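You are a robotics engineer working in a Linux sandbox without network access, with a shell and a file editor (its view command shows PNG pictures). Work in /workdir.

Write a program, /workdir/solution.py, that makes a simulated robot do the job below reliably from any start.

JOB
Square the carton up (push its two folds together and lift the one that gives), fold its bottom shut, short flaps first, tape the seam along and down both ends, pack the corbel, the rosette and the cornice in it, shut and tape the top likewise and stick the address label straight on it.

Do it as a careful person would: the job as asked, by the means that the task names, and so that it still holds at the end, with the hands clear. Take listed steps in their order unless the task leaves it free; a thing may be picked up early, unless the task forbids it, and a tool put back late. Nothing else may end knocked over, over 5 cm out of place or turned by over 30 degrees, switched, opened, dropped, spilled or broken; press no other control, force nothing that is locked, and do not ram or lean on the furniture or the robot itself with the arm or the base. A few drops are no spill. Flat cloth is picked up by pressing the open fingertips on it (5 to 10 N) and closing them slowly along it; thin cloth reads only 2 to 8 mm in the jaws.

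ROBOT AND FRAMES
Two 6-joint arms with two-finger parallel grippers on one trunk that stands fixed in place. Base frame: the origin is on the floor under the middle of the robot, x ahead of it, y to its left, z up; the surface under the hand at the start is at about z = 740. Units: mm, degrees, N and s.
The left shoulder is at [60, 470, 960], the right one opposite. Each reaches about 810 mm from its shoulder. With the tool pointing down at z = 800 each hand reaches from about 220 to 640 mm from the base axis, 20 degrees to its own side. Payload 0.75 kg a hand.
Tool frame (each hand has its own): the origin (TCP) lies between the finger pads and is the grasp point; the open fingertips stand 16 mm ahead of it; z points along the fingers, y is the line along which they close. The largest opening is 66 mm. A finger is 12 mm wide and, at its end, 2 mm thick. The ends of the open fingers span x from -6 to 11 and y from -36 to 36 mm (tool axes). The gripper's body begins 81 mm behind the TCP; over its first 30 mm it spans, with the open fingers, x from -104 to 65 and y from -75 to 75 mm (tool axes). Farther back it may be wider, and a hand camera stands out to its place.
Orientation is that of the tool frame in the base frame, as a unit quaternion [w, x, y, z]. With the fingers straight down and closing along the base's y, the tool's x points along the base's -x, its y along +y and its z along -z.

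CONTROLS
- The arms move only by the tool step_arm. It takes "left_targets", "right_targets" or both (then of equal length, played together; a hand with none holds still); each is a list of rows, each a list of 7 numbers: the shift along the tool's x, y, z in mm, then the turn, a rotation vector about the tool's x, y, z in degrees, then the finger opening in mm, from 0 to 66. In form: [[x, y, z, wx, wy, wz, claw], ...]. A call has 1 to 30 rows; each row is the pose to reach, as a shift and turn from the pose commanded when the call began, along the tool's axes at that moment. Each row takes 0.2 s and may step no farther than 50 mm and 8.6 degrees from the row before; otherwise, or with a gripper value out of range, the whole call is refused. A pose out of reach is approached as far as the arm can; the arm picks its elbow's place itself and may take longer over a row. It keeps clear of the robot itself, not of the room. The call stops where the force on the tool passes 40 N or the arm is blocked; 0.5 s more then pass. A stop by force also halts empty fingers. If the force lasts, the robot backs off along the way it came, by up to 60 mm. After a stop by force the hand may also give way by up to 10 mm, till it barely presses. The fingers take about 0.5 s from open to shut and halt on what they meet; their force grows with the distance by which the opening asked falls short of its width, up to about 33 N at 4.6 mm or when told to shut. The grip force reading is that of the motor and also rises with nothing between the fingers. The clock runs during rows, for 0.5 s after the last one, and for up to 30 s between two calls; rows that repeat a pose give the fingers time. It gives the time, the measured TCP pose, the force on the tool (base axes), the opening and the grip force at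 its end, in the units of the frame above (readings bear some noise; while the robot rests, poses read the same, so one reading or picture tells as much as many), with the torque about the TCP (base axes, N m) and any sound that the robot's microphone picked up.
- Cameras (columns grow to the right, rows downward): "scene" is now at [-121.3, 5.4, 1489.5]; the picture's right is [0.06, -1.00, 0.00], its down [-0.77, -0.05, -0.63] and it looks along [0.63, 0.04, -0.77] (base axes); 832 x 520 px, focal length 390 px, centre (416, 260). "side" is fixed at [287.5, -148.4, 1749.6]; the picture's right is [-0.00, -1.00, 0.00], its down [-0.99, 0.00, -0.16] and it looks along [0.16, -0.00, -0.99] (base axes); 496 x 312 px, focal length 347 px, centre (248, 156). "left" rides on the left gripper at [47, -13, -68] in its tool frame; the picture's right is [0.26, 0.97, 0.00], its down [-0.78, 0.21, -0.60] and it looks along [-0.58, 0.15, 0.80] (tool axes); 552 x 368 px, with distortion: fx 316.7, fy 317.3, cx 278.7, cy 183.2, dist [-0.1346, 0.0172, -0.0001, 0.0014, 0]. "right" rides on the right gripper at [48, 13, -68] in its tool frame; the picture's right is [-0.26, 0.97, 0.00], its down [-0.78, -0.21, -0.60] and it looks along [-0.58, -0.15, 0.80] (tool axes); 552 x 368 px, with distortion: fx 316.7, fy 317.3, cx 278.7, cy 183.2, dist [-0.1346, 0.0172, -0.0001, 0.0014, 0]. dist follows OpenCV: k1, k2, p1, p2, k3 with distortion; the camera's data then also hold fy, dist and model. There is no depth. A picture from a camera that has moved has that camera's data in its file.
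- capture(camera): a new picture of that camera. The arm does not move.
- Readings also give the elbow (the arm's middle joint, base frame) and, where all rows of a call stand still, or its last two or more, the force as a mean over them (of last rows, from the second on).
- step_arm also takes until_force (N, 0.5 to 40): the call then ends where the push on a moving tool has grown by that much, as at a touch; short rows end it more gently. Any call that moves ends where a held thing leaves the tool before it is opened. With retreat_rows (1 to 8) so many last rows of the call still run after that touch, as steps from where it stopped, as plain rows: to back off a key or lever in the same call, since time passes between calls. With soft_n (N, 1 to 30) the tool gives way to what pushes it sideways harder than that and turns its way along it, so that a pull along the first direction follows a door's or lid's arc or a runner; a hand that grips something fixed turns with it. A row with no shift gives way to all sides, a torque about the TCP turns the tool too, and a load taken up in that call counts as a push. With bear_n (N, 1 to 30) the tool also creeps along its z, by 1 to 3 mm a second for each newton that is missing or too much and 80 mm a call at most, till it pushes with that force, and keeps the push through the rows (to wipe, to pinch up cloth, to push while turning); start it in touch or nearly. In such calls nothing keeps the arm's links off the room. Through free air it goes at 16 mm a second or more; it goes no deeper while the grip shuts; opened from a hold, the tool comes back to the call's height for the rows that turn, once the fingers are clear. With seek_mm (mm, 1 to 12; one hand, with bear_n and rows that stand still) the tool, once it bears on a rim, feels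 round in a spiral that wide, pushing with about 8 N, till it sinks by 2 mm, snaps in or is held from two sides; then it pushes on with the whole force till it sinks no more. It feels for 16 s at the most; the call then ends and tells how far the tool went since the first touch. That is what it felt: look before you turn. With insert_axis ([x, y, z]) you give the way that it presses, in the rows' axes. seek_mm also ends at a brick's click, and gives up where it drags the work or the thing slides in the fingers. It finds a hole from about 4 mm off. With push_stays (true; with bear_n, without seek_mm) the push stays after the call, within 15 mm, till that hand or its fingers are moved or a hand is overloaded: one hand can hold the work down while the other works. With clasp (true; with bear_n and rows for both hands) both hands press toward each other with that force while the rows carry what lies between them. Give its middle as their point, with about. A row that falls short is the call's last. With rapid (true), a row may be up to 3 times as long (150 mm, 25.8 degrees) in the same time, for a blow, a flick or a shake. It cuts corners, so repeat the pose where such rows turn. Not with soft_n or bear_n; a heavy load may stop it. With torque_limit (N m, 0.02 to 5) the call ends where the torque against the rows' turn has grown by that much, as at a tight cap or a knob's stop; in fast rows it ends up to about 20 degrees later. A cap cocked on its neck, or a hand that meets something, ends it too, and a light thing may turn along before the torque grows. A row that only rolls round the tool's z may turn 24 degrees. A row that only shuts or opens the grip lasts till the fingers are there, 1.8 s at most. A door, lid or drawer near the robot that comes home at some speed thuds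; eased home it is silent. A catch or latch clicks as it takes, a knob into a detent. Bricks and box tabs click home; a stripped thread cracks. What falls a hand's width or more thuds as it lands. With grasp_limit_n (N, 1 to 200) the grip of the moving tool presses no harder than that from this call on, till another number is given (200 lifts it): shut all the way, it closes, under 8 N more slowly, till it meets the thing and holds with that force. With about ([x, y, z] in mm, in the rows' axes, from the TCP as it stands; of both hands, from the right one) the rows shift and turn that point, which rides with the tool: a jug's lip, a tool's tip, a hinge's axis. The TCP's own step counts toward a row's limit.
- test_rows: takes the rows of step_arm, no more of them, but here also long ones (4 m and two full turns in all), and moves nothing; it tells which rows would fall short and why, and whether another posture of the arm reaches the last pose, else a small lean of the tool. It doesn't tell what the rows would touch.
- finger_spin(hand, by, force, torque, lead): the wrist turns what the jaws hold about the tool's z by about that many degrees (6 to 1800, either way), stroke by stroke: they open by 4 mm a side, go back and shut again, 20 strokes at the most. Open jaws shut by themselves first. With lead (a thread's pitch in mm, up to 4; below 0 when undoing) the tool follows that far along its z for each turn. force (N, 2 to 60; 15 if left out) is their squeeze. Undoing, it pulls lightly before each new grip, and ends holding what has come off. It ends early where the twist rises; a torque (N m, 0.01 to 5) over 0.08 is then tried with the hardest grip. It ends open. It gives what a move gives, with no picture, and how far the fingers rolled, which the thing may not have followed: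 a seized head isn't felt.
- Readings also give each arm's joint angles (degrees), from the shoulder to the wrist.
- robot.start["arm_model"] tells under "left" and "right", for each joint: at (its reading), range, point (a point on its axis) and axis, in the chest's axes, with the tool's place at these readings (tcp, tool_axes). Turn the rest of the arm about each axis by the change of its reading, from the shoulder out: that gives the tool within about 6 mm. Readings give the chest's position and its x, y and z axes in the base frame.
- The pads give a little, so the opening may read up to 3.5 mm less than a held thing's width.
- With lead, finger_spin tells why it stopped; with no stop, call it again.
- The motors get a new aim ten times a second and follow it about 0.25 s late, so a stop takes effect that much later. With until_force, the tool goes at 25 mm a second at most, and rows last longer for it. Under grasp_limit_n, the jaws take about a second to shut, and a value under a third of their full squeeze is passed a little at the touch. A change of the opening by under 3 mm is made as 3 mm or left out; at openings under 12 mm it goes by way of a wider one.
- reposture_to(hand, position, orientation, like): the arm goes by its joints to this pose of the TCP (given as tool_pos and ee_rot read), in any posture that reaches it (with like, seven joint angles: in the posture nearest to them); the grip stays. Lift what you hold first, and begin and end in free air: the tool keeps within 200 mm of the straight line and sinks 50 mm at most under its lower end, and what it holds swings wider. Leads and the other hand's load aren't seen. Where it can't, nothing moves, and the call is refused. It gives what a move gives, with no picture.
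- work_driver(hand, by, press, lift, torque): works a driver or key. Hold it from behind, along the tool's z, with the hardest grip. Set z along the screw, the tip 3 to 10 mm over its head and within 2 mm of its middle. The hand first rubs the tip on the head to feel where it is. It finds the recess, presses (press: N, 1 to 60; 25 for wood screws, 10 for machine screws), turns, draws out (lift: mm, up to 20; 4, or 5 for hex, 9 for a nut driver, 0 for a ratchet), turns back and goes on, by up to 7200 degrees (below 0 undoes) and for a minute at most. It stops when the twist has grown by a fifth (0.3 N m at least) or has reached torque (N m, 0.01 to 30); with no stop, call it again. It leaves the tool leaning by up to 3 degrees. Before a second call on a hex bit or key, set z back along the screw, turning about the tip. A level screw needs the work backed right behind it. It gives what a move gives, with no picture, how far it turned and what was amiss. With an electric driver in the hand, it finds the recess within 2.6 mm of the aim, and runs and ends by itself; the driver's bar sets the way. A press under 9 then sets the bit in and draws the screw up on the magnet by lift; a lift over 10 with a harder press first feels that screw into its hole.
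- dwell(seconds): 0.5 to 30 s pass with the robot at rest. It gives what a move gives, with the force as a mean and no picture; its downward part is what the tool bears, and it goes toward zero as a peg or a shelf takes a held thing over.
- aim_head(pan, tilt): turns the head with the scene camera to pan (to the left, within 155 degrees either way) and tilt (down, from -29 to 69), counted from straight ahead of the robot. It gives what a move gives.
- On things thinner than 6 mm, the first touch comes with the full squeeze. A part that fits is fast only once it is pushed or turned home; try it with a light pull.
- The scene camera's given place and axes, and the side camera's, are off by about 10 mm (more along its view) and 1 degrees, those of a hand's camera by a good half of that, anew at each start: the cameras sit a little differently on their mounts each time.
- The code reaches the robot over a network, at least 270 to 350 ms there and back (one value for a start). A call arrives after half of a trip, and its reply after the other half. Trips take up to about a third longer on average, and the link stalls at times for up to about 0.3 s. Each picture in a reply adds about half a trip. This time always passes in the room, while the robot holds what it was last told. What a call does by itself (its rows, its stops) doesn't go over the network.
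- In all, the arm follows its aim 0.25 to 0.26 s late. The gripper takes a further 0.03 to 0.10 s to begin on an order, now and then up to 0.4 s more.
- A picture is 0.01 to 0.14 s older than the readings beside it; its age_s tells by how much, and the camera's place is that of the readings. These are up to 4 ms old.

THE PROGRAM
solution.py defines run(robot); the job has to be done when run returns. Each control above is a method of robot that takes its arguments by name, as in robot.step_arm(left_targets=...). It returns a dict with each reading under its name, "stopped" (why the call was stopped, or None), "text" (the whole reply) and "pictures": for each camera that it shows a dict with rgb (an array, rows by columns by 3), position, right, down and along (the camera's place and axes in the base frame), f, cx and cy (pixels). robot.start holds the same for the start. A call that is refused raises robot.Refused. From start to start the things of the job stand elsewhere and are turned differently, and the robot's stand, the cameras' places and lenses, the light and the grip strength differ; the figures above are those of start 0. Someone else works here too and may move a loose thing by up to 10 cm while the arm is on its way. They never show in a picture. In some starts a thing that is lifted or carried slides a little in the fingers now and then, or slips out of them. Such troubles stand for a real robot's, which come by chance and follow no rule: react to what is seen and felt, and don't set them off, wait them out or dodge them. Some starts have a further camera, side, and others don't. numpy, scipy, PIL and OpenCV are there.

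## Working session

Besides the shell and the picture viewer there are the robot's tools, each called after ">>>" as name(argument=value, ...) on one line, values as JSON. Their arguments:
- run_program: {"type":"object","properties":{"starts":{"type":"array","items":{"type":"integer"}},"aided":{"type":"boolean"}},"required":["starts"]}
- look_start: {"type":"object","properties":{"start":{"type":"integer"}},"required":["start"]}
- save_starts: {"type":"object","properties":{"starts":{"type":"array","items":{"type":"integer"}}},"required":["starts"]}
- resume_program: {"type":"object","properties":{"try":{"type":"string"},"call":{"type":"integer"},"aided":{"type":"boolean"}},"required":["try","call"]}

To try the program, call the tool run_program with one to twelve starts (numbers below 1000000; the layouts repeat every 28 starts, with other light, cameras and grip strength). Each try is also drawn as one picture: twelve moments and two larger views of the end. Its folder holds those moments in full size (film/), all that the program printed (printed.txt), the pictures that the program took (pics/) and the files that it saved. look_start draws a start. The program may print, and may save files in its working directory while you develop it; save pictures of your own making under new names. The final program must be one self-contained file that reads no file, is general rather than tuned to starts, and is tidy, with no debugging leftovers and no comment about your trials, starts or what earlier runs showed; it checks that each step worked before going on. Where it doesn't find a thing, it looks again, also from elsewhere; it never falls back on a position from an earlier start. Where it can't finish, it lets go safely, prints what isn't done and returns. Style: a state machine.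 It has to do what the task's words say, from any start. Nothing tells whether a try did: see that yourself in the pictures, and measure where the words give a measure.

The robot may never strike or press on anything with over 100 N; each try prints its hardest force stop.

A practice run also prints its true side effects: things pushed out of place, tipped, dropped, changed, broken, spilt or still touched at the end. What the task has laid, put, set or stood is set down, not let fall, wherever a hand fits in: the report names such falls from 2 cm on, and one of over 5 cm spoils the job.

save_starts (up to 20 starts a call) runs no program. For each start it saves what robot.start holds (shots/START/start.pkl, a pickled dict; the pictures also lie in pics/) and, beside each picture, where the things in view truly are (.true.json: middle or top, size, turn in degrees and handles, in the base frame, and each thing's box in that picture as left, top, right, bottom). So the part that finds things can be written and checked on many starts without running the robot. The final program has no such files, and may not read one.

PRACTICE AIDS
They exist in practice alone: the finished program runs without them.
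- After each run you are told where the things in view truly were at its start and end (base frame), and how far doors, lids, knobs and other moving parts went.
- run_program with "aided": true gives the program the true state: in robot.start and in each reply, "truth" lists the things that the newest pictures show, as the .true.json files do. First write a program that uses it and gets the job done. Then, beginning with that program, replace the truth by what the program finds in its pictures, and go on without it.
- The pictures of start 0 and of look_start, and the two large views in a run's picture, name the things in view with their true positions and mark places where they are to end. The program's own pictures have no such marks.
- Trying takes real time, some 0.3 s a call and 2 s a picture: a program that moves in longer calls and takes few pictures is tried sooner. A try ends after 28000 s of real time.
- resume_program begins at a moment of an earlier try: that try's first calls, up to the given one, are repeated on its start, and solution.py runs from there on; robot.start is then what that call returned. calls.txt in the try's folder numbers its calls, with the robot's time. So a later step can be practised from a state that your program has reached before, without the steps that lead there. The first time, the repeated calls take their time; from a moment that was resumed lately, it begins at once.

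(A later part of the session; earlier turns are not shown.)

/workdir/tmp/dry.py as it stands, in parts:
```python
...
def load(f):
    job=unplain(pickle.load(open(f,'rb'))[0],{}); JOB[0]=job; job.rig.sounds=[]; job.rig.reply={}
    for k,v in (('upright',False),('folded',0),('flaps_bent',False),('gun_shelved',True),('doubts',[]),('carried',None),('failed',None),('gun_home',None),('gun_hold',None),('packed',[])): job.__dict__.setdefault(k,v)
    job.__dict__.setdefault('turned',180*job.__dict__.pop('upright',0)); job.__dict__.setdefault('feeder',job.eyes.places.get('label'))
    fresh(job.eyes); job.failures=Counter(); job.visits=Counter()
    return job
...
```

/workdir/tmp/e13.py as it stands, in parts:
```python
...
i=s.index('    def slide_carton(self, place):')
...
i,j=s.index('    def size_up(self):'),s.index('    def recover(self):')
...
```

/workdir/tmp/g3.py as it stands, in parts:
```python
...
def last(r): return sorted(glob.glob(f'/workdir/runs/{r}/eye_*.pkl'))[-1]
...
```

```bash
cd /workdir/runs; for k in 44 46 40 47; do echo "## $k"; n=$(grep -E "^== .* fold_top" 087_start$k/log.txt | head -1 | awk '{print $2}'); awk -v n=$n '$1>n+22 && $1<n+52' 087_start$k/trace.txt | grep -E "fold_(long|near|far)" | cut -c1-190 | tail -14; done
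```

```text
## 44
518 fold_long_flaps:1871 fold_far_flap:1826  l w(-35 130 95) e(1 -1 5) P(0 0 0) F(1 0 3) o66  
519 fold_long_flaps:1871 fold_far_flap:1826 settled l w(-35 130 95) e(0 1 0) P(0 0 0) F(0 0 2) o66  
521 fold_long_flaps:1871 fold_far_flap:1828  l w(-35 105 60) e(0 -2 4) P(0 0 0) F(0 0 3) o0  
522 fold_long_flaps:1871 fold_far_flap:1828 settled l w(-35 105 60) e(0 -1 0) P(0 0 0) F(1 -1 4) o0  
523 fold_long_flaps:1871 fold_far_flap:1834  l w(-35 64 59) e(-1 5 -5) P(0 -5 -1) F(-13 10 2) o0  
524 fold_long_flaps:1871 fold_far_flap:1834  l w(-35 50 53) e(2 8 -5) P(0 -5 -3) F(-7 9 5) o0  
525 fold_long_flaps:1871 fold_far_flap:1834  l w(-35 38 44) e(1 14 -9) P(0 -4 -4) F(-10 10 6) o0  
526 fold_long_flaps:1871 fold_far_flap:1834  l w(-35 29 32) e(1 12 -11) P(0 -3 -6) F(-5 7 7) o0  
527 fold_long_flaps:1871 fold_far_flap:1834  l w(-35 22 5) e(2 14 -2) P(0 0 -6) F(-6 6 20) o0  
528 fold_long_flaps:1871 fold_far_flap:1842  l w(-35 22 5) e(2 14 -2) P(0 0 -10) F(-13 8 28) o0  
529 fold_long_flaps:1874 let_go:1803 op12.2 r w(68 -73 -6) e(3 -7 -6) P(0 0 0) F(2 -2 5) o12  
530 fold_long_flaps:1874 let_go:1804  r w(68 -73 24) e(3 -9 -16) P(0 0 0) F(4 4 -24) o13  
531 fold_top:2244 fold_long_flaps:1875  r w(50 -77 50) e(21 -16 -32) P(0 0 0) F(13 20 -30) o49  
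532 fold_long_flaps:1876 fold_near_flap:1851  r w(60 -63 52) e(13 -17 -19) P(0 0 0) F(3 -12 -16) o49  
## 46
532 fold_long_flaps:1871 fold_far_flap:1826  l w(-35 130 95) e(2 -2 6) P(0 0 0) F(1 -1 4) o66  
533 fold_long_flaps:1871 fold_far_flap:1826 settled l w(-35 130 95) e(0 1 -2) P(0 0 0) F(0 1 2) o66  
535 fold_long_flaps:1871 fold_far_flap:1828  l w(-35 105 60) e(-1 -1 0) P(0 0 0) F(2 -1 3) o0  
537 fold_long_flaps:1871 fold_far_flap:1828 settled l w(-35 105 60) e(0 -1 -2) P(0 0 0) F(0 0 -5) o0  
538 fold_long_flaps:1871 fold_far_flap:1834  l w(-35 64 59) e(0 5 -3) P(0 -5 -1) F(-14 10 3) o0  
539 fold_long_flaps:1871 fold_far_flap:1834  l w(-35 50 53) e(2 7 -4) P(0 -5 -3) F(-8 9 5) o0  
540 fold_long_flaps:1871 fold_far_flap:1834  l w(-35 38 44) e(3 14 -11) P(0 -4 -4) F(-8 10 6) o0  
541 fold_long_flaps:1871 fold_far_flap:1834  l w(-35 29 32) e(2 14 -11) P(0 -3 -6) F(-6 8 7) o0  
542 fold_long_flaps:1871 fold_far_flap:1834  l w(-35 22 5) e(3 16 -2) P(0 0 -6) F(-13 7 20) o0  
543 fold_long_flaps:1871 fold_far_flap:1842  l w(-35 22 5) e(3 16 -2) P(0 0 -10) F(-16 10 25) o0  
544 fold_long_flaps:1874 let_go:1803 op11.3 r w(66 -75 -6) e(5 -6 -3) P(0 0 0) F(1 -5 9) o11  
545 fold_long_flaps:1874 let_go:1804  r w(66 -75 24) e(4 -9 -20) P(0 0 0) F(3 4 -25) o13  
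546 fold_top:2244 fold_long_flaps:1875  r w(50 -78 50) e(21 -17 -35) P(0 0 0) F(13 16 -32) o49  
547 fold_long_flaps:1876 fold_near_flap:1851  r w(60 -64 52) e(15 -17 -22) P(0 0 0) F(4 -11 -16) o49  
## 40
506 fold_long_flaps:1871 fold_far_flap:1842  l w(-35 22 5) e(3 13 -4) P(0 0 -10) F(-5 5 26) o0  
507 fold_long_flaps:1874 let_go:1803 op12.4 r w(63 -74 -6) e(2 -5 -5) P(0 0 0) F(1 4 2) o12  
508 fold_long_flaps:1874 let_go:1804  r w(63 -74 24) e(1 -2 0) P(0 0 0) F(0 0 -5) o13  
509 fold_top:2244 fold_long_flaps:1875  r w(50 -77 50) e(0 -2 1) P(0 0 0) F(0 1 -6) o50  
510 fold_long_flaps:1876 fold_near_flap:1851  r w(60 -63 52) e(0 -2 -1) P(0 0 0) F(-2 -9 -1) o50  
511 fold_long_flaps:1876 fold_near_flap:1855  r w(60 -29 45) e(2 -3 0) P(0 2 -1) F(-1 -15 3) o50  
512 fold_long_flaps:1876 fold_near_flap:1855  r w(60 -10 28) e(2 -2 -1) P(0 1 -2) F(-1 -11 6) o50  
513 fold_long_flaps:1876 fold_near_flap:1855  r w(60 -1 3) e(2 -1 0) P(0 0 -3) F(-1 -5 7) o50  
514 fold_long_flaps:1876 fold_near_flap:1859  r w(60 -1 3) e(2 -2 -5) P(0 0 -8) F(0 -1 12) o49  
515 fold_long_flaps:1876 fold_near_flap:1861  l w(-60 15 18) e(-1 0 -2) P(0 0 0) F(1 0 -7) o0  
516 fold_long_flaps:1876 fold_near_flap:1862  l w(-60 0 15) e(-1 0 0) P(0 0 0) F(-12 8 1) o56  
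517 fold_long_flaps:1876 fold_near_flap:1863  l w(-60 0 8) e(-3 1 -6) P(0 0 -6) F(-3 0 16) o56  
518 fold_long_flaps:1876 fold_near_flap:1863  l w(-60 0 5) e(-3 1 -4) P(0 0 -6) F(-8 2 18) o56  
519 fold_long_flaps:1876 fold_near_flap:1863  l w(-60 0 2) e(-3 1 -1) P(0 0 -6) F(-10 5 22) o55  
## 47
537 fold_long_flaps:1876 fold_near_flap:1851  r w(60 -65 52) e(-1 -3 -2) P(0 0 0) F(-2 -10 -3) o50  
538 fold_long_flaps:1876 fold_near_flap:1855  r w(60 -30 45) e(0 -3 -1) P(0 2 -1) F(-3 -16 4) o52  
539 fold_long_flaps:1876 fold_near_flap:1855  r w(60 -11 28) e(1 -2 -1) P(0 1 -2) F(-2 -12 6) o51  
540 fold_long_flaps:1876 fold_near_flap:1855  r w(60 -3 3) e(1 -1 -2) P(0 0 -3) F(-2 -6 7) o50  
541 fold_long_flaps:1876 fold_near_flap:1859  r w(60 -3 3) e(1 0 -6) P(0 0 -8) F(1 2 14) o50  
542 fold_long_flaps:1876 fold_near_flap:1861  l w(-60 15 18) e(0 3 -9) P(0 0 0) F(2 -1 -5) o0  
543 fold_long_flaps:1876 fold_near_flap:1862  l w(-60 0 15) e(-1 0 -3) P(0 0 0) F(-10 7 0) o56  
544 fold_long_flaps:1876 fold_near_flap:1862 settled l w(-60 0 15) e(1 0 0) P(0 0 0) F(-2 2 -3) o56  
545 fold_long_flaps:1876 fold_near_flap:1863  l w(-60 0 8) e(-2 2 -7) P(0 0 -6) F(-3 1 18) o56  
546 fold_long_flaps:1876 fold_near_flap:1863  l w(-60 0 5) e(-2 2 -4) P(0 0 -6) F(-5 2 20) o55  
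547 fold_long_flaps:1876 fold_near_flap:1863  l w(-60 0 2) e(-1 2 -1) P(0 0 -6) F(-8 4 23) o55  
548 fold_long_flaps:1876 fold_near_flap:1863  l w(-60 0 -1) e(-1 1 2) P(0 0 -6) F(-11 4 24) o55  
549 fold_long_flaps:1876 fold_near_flap:1863  l w(-60 0 1) e(-1 1 0) P(0 0 -6) F(-8 3 24) o55  
550 fold_long_flaps:1876 fold_near_flap:1863  l w(-60 0 1) e(-1 1 0) P(0 0 -10) F(-11 6 30) o55  
```

```bash
cd /workdir/runs; grep -E "tint" 087_start{36,43,50,51}/log.txt | cut -c5-150; sed -n '/== .* tape/,$p' 087_start42/log.txt | head -24 | cut -c1-220
```

```text
start36/log.txt:  tint scene 52 53 56 59 59 62 62 62 64 66 67 69
start36/log.txt:  tint right 46 54
start36/log.txt:  tint left 68 51
start36/log.txt:  tint scene 1 1 1 1 10 53 58 60 60 61 64 66
start36/log.txt:  tint right 61 52
start36/log.txt:  tint left 12 -4
start36/log.txt:  tint scene 1 1 1 1 9 50 60 59 60 61 64 67
start36/log.txt:  tint right 62 53
start36/log.txt:  tint left 9 -2
start36/log.txt:  tint scene 2 0 1 1 11 51 58 59 60 61 65 65
start36/log.txt:  tint right 67 54
start36/log.txt:  tint left 11 -2
start43/log.txt:  tint scene 1 0 1 22 61 64 65 66 67 66 23 1
start43/log.txt:  tint right 7 16
start43/log.txt:  tint left 4 6
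start43/log.txt:  tint scene 55 57 59 61 64 64 66 68 68 69 71 73
start43/log.txt:  tint right 48 56
start43/log.txt:  tint left 3 7
start43/log.txt:  tint scene 55 57 60 62 63 65 67 68 68 69 71 74
start43/log.txt:  tint right 48 54
start43/log.txt:  tint left 3 5
start43/log.txt:  tint scene -0 -0 14 52 57 58 60 62 64 65 66 69
start43/log.txt:  tint right 51 48
start43/log.txt:  tint left 21 15
start43/log.txt:  tint scene -0 -0 14 52 57 59 61 62 65 66 67 68
start43/log.txt:  tint right 56 50
start43/log.txt:  tint left 25 15
start43/log.txt:  tint scene -0 -1 14 54 57 58 61 62 65 66 66 68
start43/log.txt:  tint right 51 45
start43/log.txt:  tint left 23 14
start50/log.txt:  tint scene 55 55 56 58 60 62 63 65 66 68 69 71
start50/log.txt:  tint right 52 50
start50/log.txt:  tint left 56 45
start50/log.txt:  tint scene 4 25 52 54 55 57 58 60 62 64 65 68
start50/log.txt:  tint right 73 58
start50/log.txt:  tint left 32 18
start50/log.txt:  tint scene 51 51 53 54 56 57 59 60 62 64 65 68
start50/log.txt:  tint right 62 54
start50/log.txt:  tint left 44 35
start51/log.txt:  tint scene 51 53 56 59 61 63 65 67 69 70 72 74
start51/log.txt:  tint right 52 56
start51/log.txt:  tint left 79 62
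start51/log.txt:  tint scene 46 47 51 53 56 58 60 61 63 64 66 70
start51/log.txt:  tint right 60 51
start51/log.txt:  tint left 47 22
== 231 t462 tape
  236 r gun ok q0.65 n108 at(620 -518 769) h7 tw(2 0 1 0 0 1) err(1 4 0) -0
  250 s carton ok q0.71 n96 at(370 -132 864) h-37 tw(-1 -2 0 0 0 0) err(-1 2 0) -0 c(420 -75 863) y143.0 t90 L=88 b[90 90 90 90] t[0? -0 -8 4?] 
  250 s gun ok q0.76 n60 at(476 -226 944) h152 tw(-16 -4 5 -2 6 2) err(3 -2 -4) -1
  251 l carton ok q0.60 n67 at(369 -133 864) h-37 tw(-1 0 0 1 1 1) err(-2 1 1) 0 c(420 -75 863) y143.0 t90 L=88 b[90 90 90 90] t[0? -0 -8 4?] 
  251 l gun ok q0.74 n34 at(473 -225 948) h151 tw(-3 2 4 1 1 -1) err(0 -1 -2) -2
  255 s carton ok q0.69 n92 at(370 -133 864) h-37 tw(0 0 0 0 0 0) err(-1 1 1) -0 c(420 -75 863) y143.0 t90 L=88 b[90 90 90 90] t[0? -0 -8 4?] 
  255 s gun ok q0.81 n45 at(466 -207 873) h144 tw(0 -1 -1 -1 0 0) err(-2 0 -2) -2
  265 s carton ok q0.76 n97 at(369 -133 864) h-37 tw(0 0 0 0 0 0) err(-2 0 1) -0 c(420 -74 863) y143.0 t90 L=88 b[90 90 90 90] t[0? -0 -7 4?] 
  265 s gun ok q0.74 n62 at(440 -189 926) h141 tw(-10 2 -1 0 3 0) err(-1 2 -1) -5
  268 s carton ok q0.74 n99 at(370 -134 864) h-37 tw(0 0 0 0 0 0) err(-1 0 1) -0 c(420 -74 863) y143.0 t90 L=88 b[90 90 90 90] t[0? -0 -7 4?] 
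  268 s gun ok q0.66 n52 at(401 -162 926) h138 tw(-5 2 0 0 1 0) err(-3 -2 0) -5
  touch 276 left True at-T (0 -2 -8) tip (358 -62 920) bias (0 0 1 0 0 0) F (-1 1 15)
  280 s carton ok q0.73 n124 at(370 -134 864) h-37 tw(1 1 0 0 0 0) err(-3 -3 0) -0 c(422 -72 864) y143.0 t90 L=88 b[90 90 90 90] t[0? -0 -5 1?] 
  280 s gun ok q0.58 n36 at(360 -129 926) h-29 tw(1 0 1 0 0 0) err(1 0 -1) -4
  283 s carton ok q0.67 n76 at(370 -134 864) h-37 tw(0 0 0 0 0 0) err(-3 -3 0) -0 c(422 -72 864) y143.0 t90 L=88 b[90 90 90 90] t[0? -0 -5 1?] 
  283 s gun ok q0.68 n20 at(321 -105 925) h-38 tw(4 -8 0 -3 -1 0) err(2 -1 -2) -3
  286 s carton ok q0.68 n65 at(370 -134 864) h-37 tw(0 0 0 0 0 0) err(-3 -3 0) -0 c(422 -72 864) y143.0 t90 L=88 b[90 90 90 90] t[0? -0 -5 1?] 
  286 s gun NO q0.47 n4 at(299 -82 925) h-32 tw(1 -2 0 -1 0 0) err(2 4 -1) -3
  294 s carton ok q0.66 n92 at(370 -134 864) h-37 tw(1 2 0 0 0 0) err(-3 -3 0) -0 c(422 -72 864) y143.0 t90 L=87 b[90 90 90 90] t[0? -0 -5 1?] 
  294 s gun ok q0.60 n56 at(261 -53 898) h-31 tw(-1 -1 0 3 -2 0) err(4 3 -2) -2
    301 heard: snap tape:2056 roll:1966
   STOP 307 ['stopped in row 21 (right hand): the held thing left the tool; the commanded pose is now the mea'] tape:2060 put_gun_back:2067
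  end 310 c(424 -70 864) y143.0 t90 L=87 b[90 90? 90? 90?] t[0? -0? -2? 1?] 
```

```bash
cd /workdir/runs/087_start44; ls pics | awk -F_ '$1>518 && $1<545' | grep png; grep -E "^(51[0-7]) " trace.txt | cut -c1-160; python3 - <<'E'
from PIL import Image
import glob
fs=[f for f in sorted(glob.glob('pics/*.png')) if 533<=int(f.split('/')[1].split('_')[0])<=536]
print(fs)
ims=[Image.open(f) for f in fs]
import numpy as np
M=Image.new('RGB',(1104+400,368))
x=0
for f,im in zip(fs,ims):
    im=Image.fromarray((255*(np.asarray(im.convert('RGB'))/255.)**0.6).astype(np.uint8))
    if 'scene' in f: im=im.crop((330,130,560,342)).resize((400,368))
    else: im=im.rotate(180)
    M.paste(im,(x,0)); x+=im.width
M.save('/workdir/tmp/m.png')
E
```

```text
521_scene.png
536_right.png
510 fold_top:2241 hold_far_end:2235  l w(-96 0 -35) e(0 3 -1) P(3 0 0) F(4 -3 -5) o17 r w(90 -76 45) e(1 -3 -2) P(-3 0 -2) F(6 9 1) o50  
511 fold_top:2241 hold_far_end:2235  l w(-96 0 -35) e(-1 2 0) P(2 0 0) F(4 -2 -6) o17 r w(72 -76 27) e(3 -4 -4) P(-2 0 -3) F(3 1 6) o50  
512 fold_top:2241 hold_far_end:2235  l w(-96 0 -35) e(-1 1 0) P(0 0 0) F(9 -4 -6) o17 r w(68 -76 -6) e(-1 -3 -4) P(0 0 -4) F(1 1 7) o50  
513 fold_top:2241 hold_far_end:2236 op2.3 r w(68 -76 -6) e(-1 -4 -6) P(0 0 -4) F(0 -2 7) o2  
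514 fold_top:2242 let_go:1803 op65.9 l w(-96 0 -35) e(-1 -1 2) P(0 0 0) F(5 -2 -4) o66  
515 fold_top:2242 let_go:1804  l w(-190 0 110) e(0 -1 2) P(0 0 0) F(12 -7 0) o66  
['pics/536_right.png']
```

View /workdir/tmp/m.png

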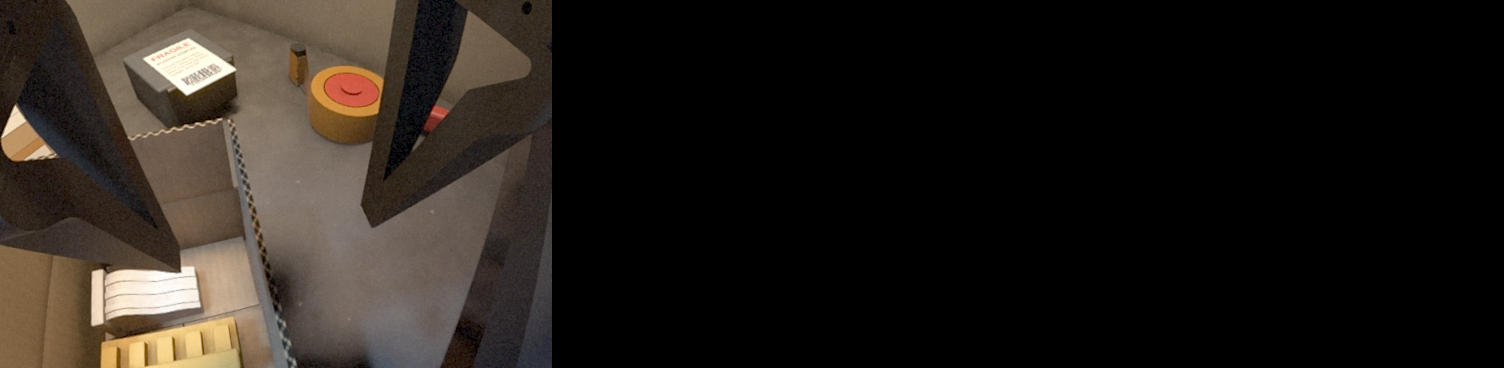

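```bash
cd /workdir/runs/087_start44; ls pics | grep png | tail -22 | tr '\n' ' '; grep -nE "^ *(53[3-6])\b" calls.txt | cut -c1-100; cat > /workdir/tmp/pm.py <<'E'
from PIL import Image
import sys, numpy as np
# pm.py files... : montage, hand pictures turned, scene cropped
ims=[]
for f in sys.argv[1:]:
    im=Image.open(f).convert('RGB'); im=Image.fromarray((255*(np.asarray(im)/255.)**(0.6 if f.endswith('png') else 1)).astype(np.uint8))
    ims.append(im.crop((350,170,650,400)).resize((480,368)) if 'scene' in f else im.rotate(180))
rows=[ims[i:i+3] for i in range(0,len(ims),3)]
M=Image.new('RGB',(max(sum(i.width for i in r) for r in rows),368*len(rows)))
for j,r in enumerate(rows):
    x=0
    for im in r: M.paste(im,(x,368*j)); x+=im.width
M.save('/workdir/tmp/m.png')
E
```

```text
492_scene.png 507_right.png 510_right.png 521_scene.png 536_right.png 560_scene.png 564_left.png 578_left.png 579_right.png 580_scene.png 589_scene.png 590_left.png 591_right.png 592_scene.png 596_scene.png 597_left.png 598_right.png 599_scene.png 603_scene.png 604_left.png 605_right.png 606_scene.png 533:533 1043.9 s step_arm
534:534 1044.2 s capture
535:535 1044.7 s capture
536:536 1045.1 s capture
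```

```bash
cd /workdir/runs/087_start44; python3 /workdir/tmp/pm.py pics/578_left.png pics/579_right.png pics/580_scene.png pics/590_left.png pics/591_right.png pics/592_scene.png
```

```text
(no output)
```

View /workdir/tmp/m.png

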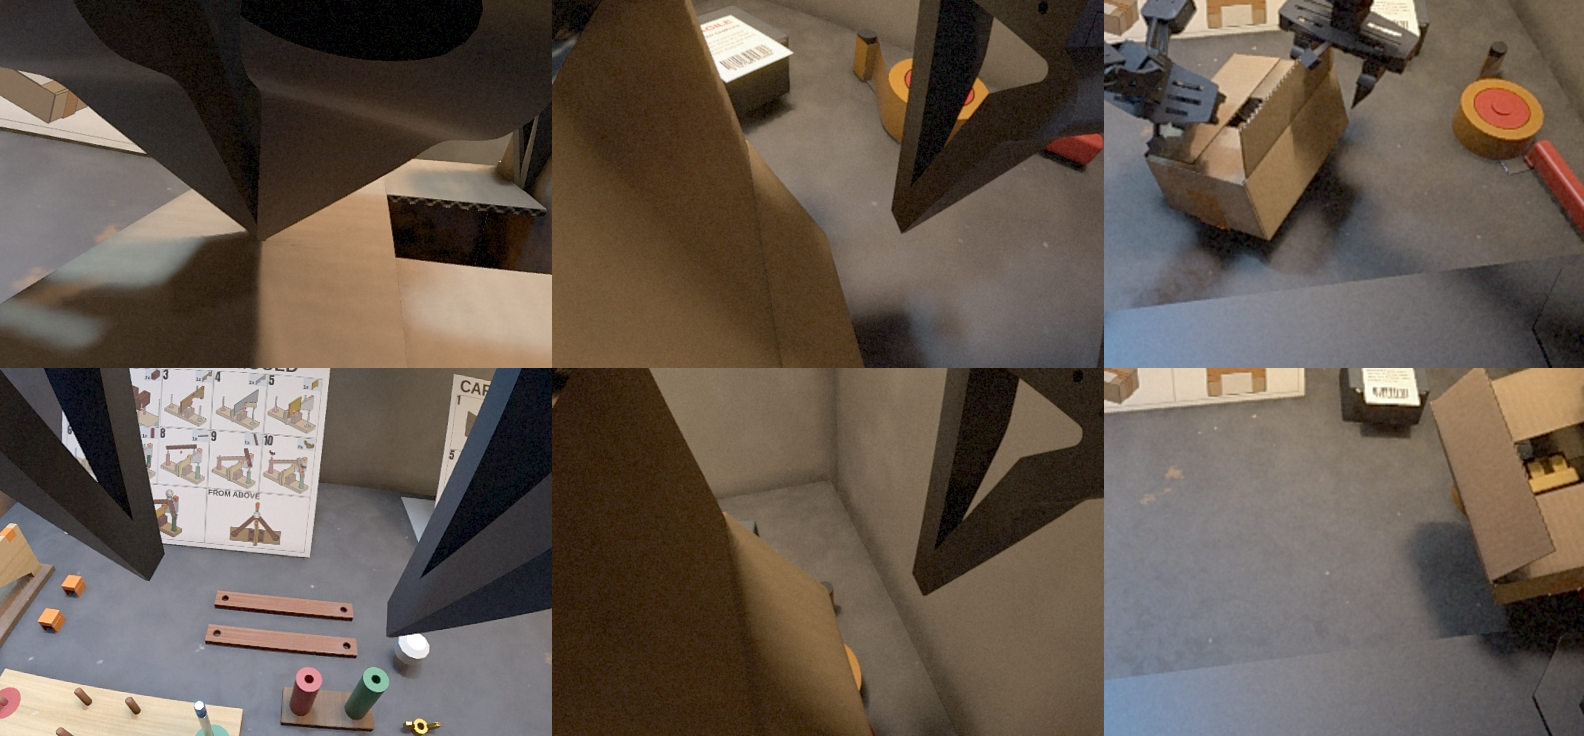

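```bash
cd /workdir/runs; for d in 085_start* 087_start*; do n=$(grep -E "hold_far_end:[0-9]+ op[0-9]\." $d/trace.txt | head -1 | awk '{print $1}'); [ -z "$n" ] && continue; a=$(grep -E "^$n " $d/trace.txt | grep -oE "op.*F\([^)]*\)" | sed 's/P([^)]*)//'); b=$(awk -v n=$n '$1>n && $2=="s" && $3=="carton"' $d/log.txt | head -1 | grep -oE "y[-0-9.]+ .*" | sed 's/t90//; s/b\[[^]]*\]//'); c=$(awk -v n=$n '$1>n' $d/trace.txt | grep -E "fold_long_flaps:[0-9]+ let_go" | head -2 | grep -oE "e\([^)]*\)|F\([^)]*\)" | tr '\n' ' '); echo "${d:1:2}_${d:9} $a | $b | $c"; done
```

```text
85_28 op:2175 hold_far_end:2170 op2.3 r w(68 -76 -6) e(4 -2 -5)  F(1 -3 7) | y139.0  L=87  t[100 95 0 -1]  | e(3 -4 -7) F(2 -1 6) e(1 0 -1) F(0 0 -6) 
85_29 op:2175 hold_far_end:2170 op2.6 r w(68 -77 -6) e(2 -5 -4)  F(2 -2 8) | y139.0  L=87  t[98 92 0 -1]  | e(2 -6 -4) F(-1 -2 2) e(0 1 0) F(0 1 -6) 
85_30 op:2175 hold_far_end:2170 op2.3 r w(68 -76 -6) e(1 -2 -6)  F(0 -3 4) | y140.0  L=87  t[100 95 0 -1]  | e(1 -3 -7) F(2 0 4) e(2 1 -2) F(1 1 -5) 
85_31 op:2175 hold_far_end:2170 op2.4 r w(68 -77 -6) e(2 -6 -6)  F(-1 -3 6) | y139.0  L=87  t[101 96 0 -1]  | e(13 -15 -9) F(3 -10 9) e(3 -3 -5) F(0 1 -5) 
85_32 op:2175 hold_far_end:2170 op2.6 r w(68 -76 -6) e(3 -3 -4)  F(2 0 8) | y140.0  L=89  t[93 91 1 -1]  | e(11 -12 -4) F(3 -9 15) e(15 -13 -20) F(5 1 -25) 
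85_33 op:2175 hold_far_end:2170 op2.6 r w(68 -77 -6) e(1 -4 -5)  F(0 -4 9) | y140.0  L=88  t[95 94 0 -1]  | e(9 -13 -8) F(3 -10 8) e(1 -1 0) F(1 1 -5) 
85_34 op:2175 hold_far_end:2170 op2.8 r w(68 -77 -6) e(2 -5 -5)  F(1 -2 6) | y138.0  L=87  t[98 94 -0 -1]  | e(1 -7 -7) F(0 -2 6) e(1 -2 -1) F(0 0 -5) 
85_35 op:2175 hold_far_end:2170 op2.7 r w(68 -76 -6) e(2 -4 -5)  F(0 -2 7) | y139.0  L=88  t[95 91 0 -1]  | e(13 -11 -5) F(3 -9 8) e(3 -2 -3) F(1 1 3) 
85_37 op:2175 hold_far_end:2170 op2.8 r w(68 -76 -6) e(1 0 0)  F(2 7 2) | y141.0  L=87  t[91 95 0 -1]  | e(2 -4 -1) F(0 -2 1) e(0 0 0) F(1 0 -5) 
85_39 op:2175 hold_far_end:2170 op2.3 r w(68 -76 -6) e(4 -1 2)  F(2 2 -1) | y140.0  L=87  t[88 94 0 -0]  | e(0 -2 2) F(1 2 -1) e(-1 -1 -1) F(0 1 -5) 
87_36 op:2241 hold_far_end:2236 op2.5 r w(68 -76 -6) e(2 -4 -5)  F(0 -2 7) | y139.0  L=87  t[98 96 0 -1]  | e(3 -4 -6) F(0 -1 2) e(1 0 1) F(1 -1 -6) 
87_40 op:2241 hold_far_end:2236 op2.7 r w(68 -76 -6) e(2 -4 -5)  F(2 2 7) | y139.0  L=87  t[96 95 0 -1]  | e(2 -5 -5) F(1 4 2) e(1 -2 0) F(0 0 -5) 
87_43 op:2241 hold_far_end:2236 op2.5 r w(68 -76 -6) e(1 -2 -6)  F(1 0 8) | y140.0  L=87  t[99 96 0 -1]  | e(1 -3 -6) F(0 -2 2) e(2 0 -1) F(1 1 -6) 
87_44 op:2241 hold_far_end:2236 op2.3 r w(68 -76 -6) e(-1 -4 -6)  F(0 -2 7) | y139.0  L=89  t[93 90 -0 -1]  | e(3 -7 -6) F(2 -2 5) e(3 -9 -16) F(4 4 -24) 
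87_45 op:2241 hold_far_end:2236 op2.7 r w(68 -77 -6) e(-3 -3 -6)  F(-1 -2 9) | y139.0  L=87  t[95 94 -0 -1]  | e(-2 -3 -7) F(1 2 6) e(-2 1 0) F(0 0 -5) 
87_46 op:2241 hold_far_end:2236 op2.7 r w(68 -76 -6) e(3 -4 -3)  F(0 -6 2) | y140.0  L=88  t[92 92 0 -1]  | e(5 -6 -3) F(1 -5 9) e(4 -9 -20) F(3 4 -25) 
87_47 op:2241 hold_far_end:2236 op2.5 r w(68 -76 -6) e(2 -5 -7)  F(1 4 10) | y139.0  L=87  t[99 94 0 -1]  | e(3 -6 -8) F(1 0 2) e(0 -3 0) F(1 -1 -6) 
87_48 op:2241 hold_far_end:2236 op2.4 r w(68 -76 -6) e(2 -4 -7)  F(0 -2 6) | y139.0  L=87  t[104 96 0 -1]  | e(2 -5 -7) F(0 -2 1) e(0 -2 -2) F(1 1 -5) 
87_49 op:2241 hold_far_end:2236  l w(-96 0 -35) e(2 3 1)  F(2 -2 2) o16 r w(68 -76 -6) e(-1 -2 -3) P(0 0 -4) F(0 -1 -6)
op:2241 hold_far_end:2236 op2.6 r w(68 -76 -6) e(-1 -2 -3)  F(0 -1 -6) | y140.0 t91 L=88  t[93 95 -0 -1]  | e(0 -4 -8) F(1 -1 5) e(2 1 -2) F(1 1 -7) 
87_50 op:2241 hold_far_end:2236  l w(-96 0 -35) e(1 5 -2)  F(-1 1 -5) o16 r w(68 -77 -6) e(-2 -3 -6) P(0 0 -4) F(-1 0 -8)
op:2241 hold_far_end:2236 op2.3 r w(68 -77 -6) e(-2 -3 -6)  F(-1 0 -8) | y134.0 t91 L=87  t[99 96 0 -1]  | e(5 -6 -5) F(1 3 0) e(1 -2 -3) F(1 -2 -7) 
87_51 op:2241 hold_far_end:2236 op2.8 r w(68 -76 -6) e(1 -4 -5)  F(0 -2 9) | y140.0  L=87  t[95 96 0 -1]  | e(2 -5 -7) F(1 -4 5) e(1 0 -1) F(0 0 -6) 
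```

```bash
cd /workdir/runs; python3 - <<'E'
from PIL import Image
import glob, numpy as np, pickle, re
ims=[]
for k,ns in ((36,(633,764)),(43,(372,511,949)),(50,(599,))):
    for n in ns:
        fs=[f for f in sorted(glob.glob(f'087_start{k}/eye_*.pkl')) if n-22<int(f[-8:-4])<n]
        for f in fs:
            p,cam,free,tr=pickle.load(open(f,'rb'))
            if p[3]['source']=='scene': last=cam
        im=Image.fromarray((255*(last['rgb']/255.)**0.7).astype(np.uint8))
        ims.append(im.crop((330,150,550,370)).resize((440,440),Image.LANCZOS))
M=Image.new('RGB',(1320,880))
for i,im in enumerate(ims): M.paste(im,(440*(i%3),440*(i//3)))
M.save('/workdir/tmp/m.png')
E
```

```text
(no output)
```

View /workdir/tmp/m.png

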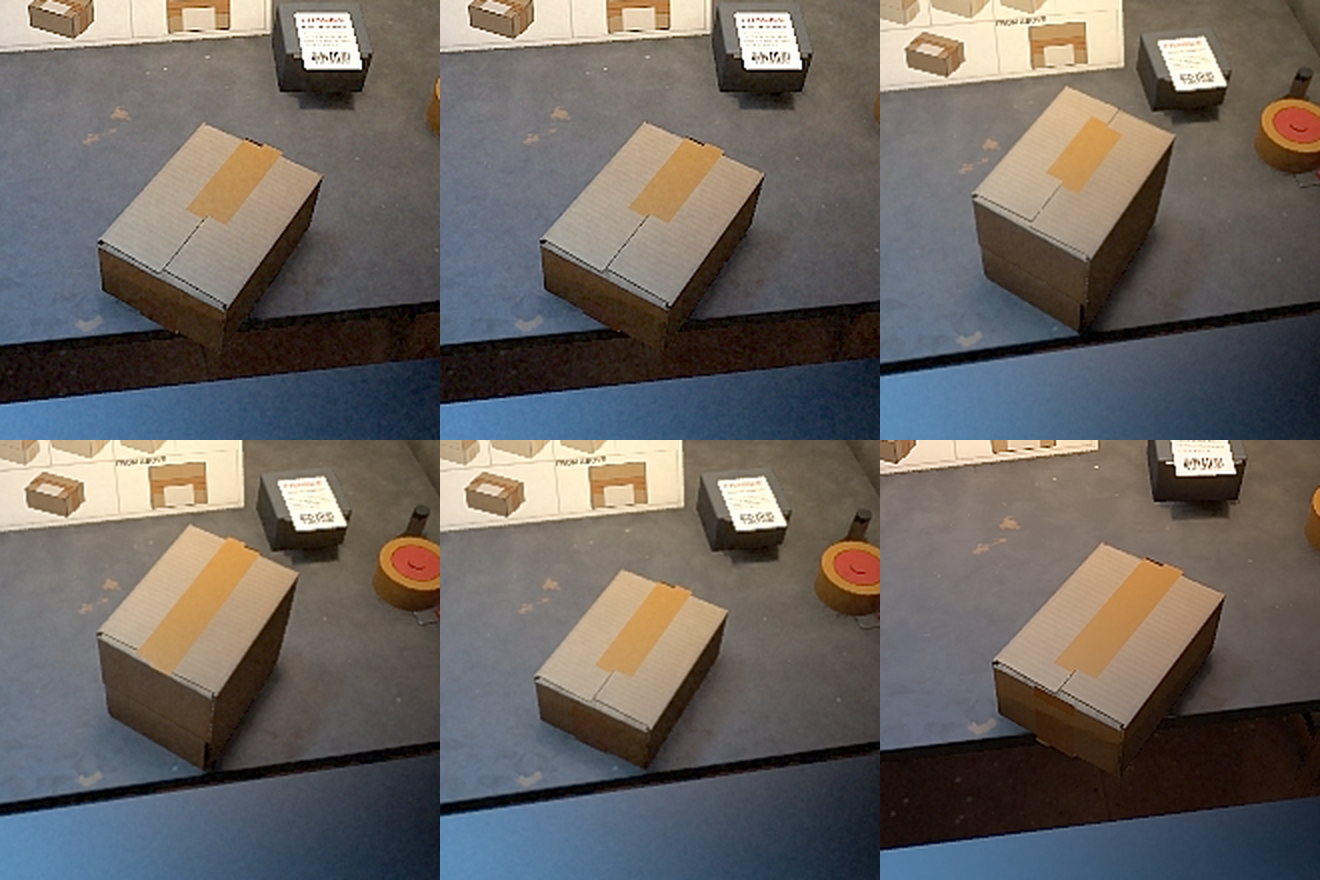

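```bash
cd /workdir/runs; f(){ awk -v a=$2 -v b=$3 '$1>a && $1<b' $1/trace.txt | grep -E " r w" | grep -E "lay|feel|roll|hover|to_edge" | sed -E 's/tape:[0-9]+ //; s/(lay_seam|feel|lay|to_edge|hover):[0-9]+ roll:[0-9]+/\1/' | cut -c1-110; grep -E " s gun" $1/log.txt | awk -v a=$2 -v b=$3 '$1>a && $1<b' | cut -c1-100; }; f 087_start36 560 612
```

```text
561 feel  r w(99 1 14) e(1 -1 2) P(0 0 -4) F(1 1 8) o22 rip 
563 feel  r w(97 1 14) e(-10 -3 -1) P(0 0 -6) F(3 7 5) o22  
564 lay  r w(42 2 14) e(5 -6 -1) P(0 0 -6) F(4 8 4) o22 rip 
566 lay_seam  r w(45 2 22) e(1 -2 0) P(0 0 0) F(3 10 -3) o22  
576 feel  r w(45 2 14) e(-1 -1 -1) P(0 0 -6) F(0 1 12) o22  
577 lay  r w(-10 2 14) e(6 -3 0) P(0 0 -6) F(2 -4 6) o22 rip, rip 
579 feel  r w(2 2 14) e(2 -4 0) P(0 0 -6) F(-1 7 5) o22  
580 lay  r w(-53 3 14) e(9 -1 0) P(0 0 -6) F(3 -5 3) o22  
581 feel  r w(2 3 14) e(-10 -5 -2) P(0 0 -7) F(-1 -1 3) o22  
582 lay  r w(-53 4 14) e(11 -3 -3) P(0 0 -7) F(3 -5 7) o22  
584 feel  r w(-38 4 14) e(-1 -4 -1) P(0 0 -6) F(-3 6 2) o22  
585 lay  r w(-92 4 14) e(9 -3 -1) P(0 0 -6) F(5 -5 4) o22  
586 feel  r w(-38 4 14) e(-10 -1 1) P(0 0 -7) F(-3 4 7) o22  
587 lay  r w(-92 2 14) e(9 -5 -6) P(0 0 -7) F(4 -4 4) o22  
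589 to_edge  r w(-100 2 14) e(5 -4 -6) P(0 0 -6) F(4 -6 1) o22  
590 to_edge  r w(-108 2 14) e(6 -4 -6) P(0 0 -6) F(5 -5 0) o22  
591 to_edge  r w(-116 2 14) e(5 -5 -6) P(0 0 -6) F(6 -5 2) o22  
592 hover:1971  r w(-138 0 -15) e(-3 4 -1) P(0 0 0) F(8 -5 -1) o22 snap 
593 hover:1971 settled r w(-138 0 -15) e(-1 0 -1) P(0 0 0) F(8 -5 -1) o22  
595 roll:1966  r w(-131 0 -15) e(-2 -1 -6) P(0 0 0) F(-9 6 -10) o22  
596 feel  r w(-121 0 -15) e(4 -2 -5) P(3 0 0) F(-13 7 -10) o22  
597 feel  r w(-121 1 -15) e(6 -3 -6) P(6 0 0) F(-12 7 -10) o23  
598 feel  r w(-121 1 -15) e(6 -3 -5) P(6 0 0) F(-13 6 -10) o24  
599 feel  r w(-121 1 -15) e(4 -3 -5) P(6 0 0) F(-13 6 -9) o24  
600 lay  r w(-121 2 -51) e(3 -3 -6) P(6 0 0) F(-2 -4 1) o25  
601 feel  r w(-121 2 -15) e(10 -6 -13) P(7 0 0) F(-6 3 -11) o26  
602 feel  r w(-121 2 -15) e(4 -4 -7) P(7 0 0) F(-13 6 -10) o27  
603 feel  r w(-121 2 -15) e(1 -4 -6) P(7 0 0) F(-14 6 -9) o27  
604 lay  r w(-121 3 -51) e(1 -2 0) P(7 0 0) F(-6 -3 2) o28  
605 roll:1966  r w(-140 3 93) e(-2 4 7) P(0 0 0) F(0 2 -9) o22  
  562 s gun ok q0.63 n45 at(431 -184 853) h142 tw(-21 13 -1 2 6 1) err(-5 0 0) -6
  565 s gun ok q0.67 n42 at(398 -162 853) h148 tw(-11 4 0 0 3 0) err(-4 2 1) -7
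  578 s gun ok q0.67 n30 at(374 -141 853) h-54 tw(2 -9 0 -6 0 -2) err(1 0 1) -6
  583 s gun NO q0.65 n11 at(344 -105 851) h-35 tw(7 -9 1 0 1 -2) err(1 23 -2) -9
  588 s gun NO q0.01 n0 at(308 -78 848) h-35 tw(0 0 0 0 0 0) err(2 26 -4) -10
  594 s gun ok q0.61 n62 at(260 -46 824) h-34 tw(-10 -7 -1 1 -2 -1) err(2 9 2) -4
```

```bash
cd /workdir; cd runs; grep -E " s gun" 087_start43/log.txt | awk '{print $1,$4,$5,$6,$(NF-3),$(NF-2),$(NF-1),$NF}' | head -24 | tr '\n' ';'
```

```text
4 ok q0.76 n56 err(18 29 0) -1;12 ok q0.76 n56 err(13 18 0) -1;90 ok q0.78 n57 err(6 9 0) -0;113 ok q0.77 n57 err(5 10 0) -0;135 ok q0.78 n57 err(5 10 0) -0;287 ok q0.77 n52 err(6 4 -2) -1;294 ok q0.79 n39 err(3 6 1) -5;303 ok q0.55 n29 err(8 2 -2) -8;306 ok q0.51 n23 err(1 6 -2) -11;319 NO q0.61 n12 err(2 17 -4) -13;322 NO q0.00 n0 err(0 23 -5) -14;328 NO q0.12 n1 err(-10 36 -9) -19;334 ok q0.55 n57 err(2 18 5) -9;427 ok q0.78 n55 err(8 2 -3) -1;434 ok q0.78 n41 err(0 -1 1) -7;444 ok q0.63 n37 err(8 4 -1) -3;447 ok q0.64 n37 err(5 -1 -1) -5;460 ok q0.54 n30 err(8 6 0) -4;464 ok q0.57 n14 err(10 7 -1) -3;467 NO q0.54 n5 err(13 14 -1) -3;473 ok q0.55 n55 err(12 11 -1) -3;561 ok q0.77 n53 err(6 4 -1) -1;566 ok q0.81 n42 err(4 3 -2) -2;576 ok q0.65 n38 err(7 4 -1) -3;
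```

```bash
cd /workdir/runs; python3 /workdir/tmp/pm.py 087_start36/ov_0565_scene.jpg 087_start36/ov_0578_scene.jpg 087_start36/ov_0583_scene.jpg 087_start36/ov_0588_scene.jpg 087_start36/ov_0594_scene.jpg
```

```text
(no output)
```

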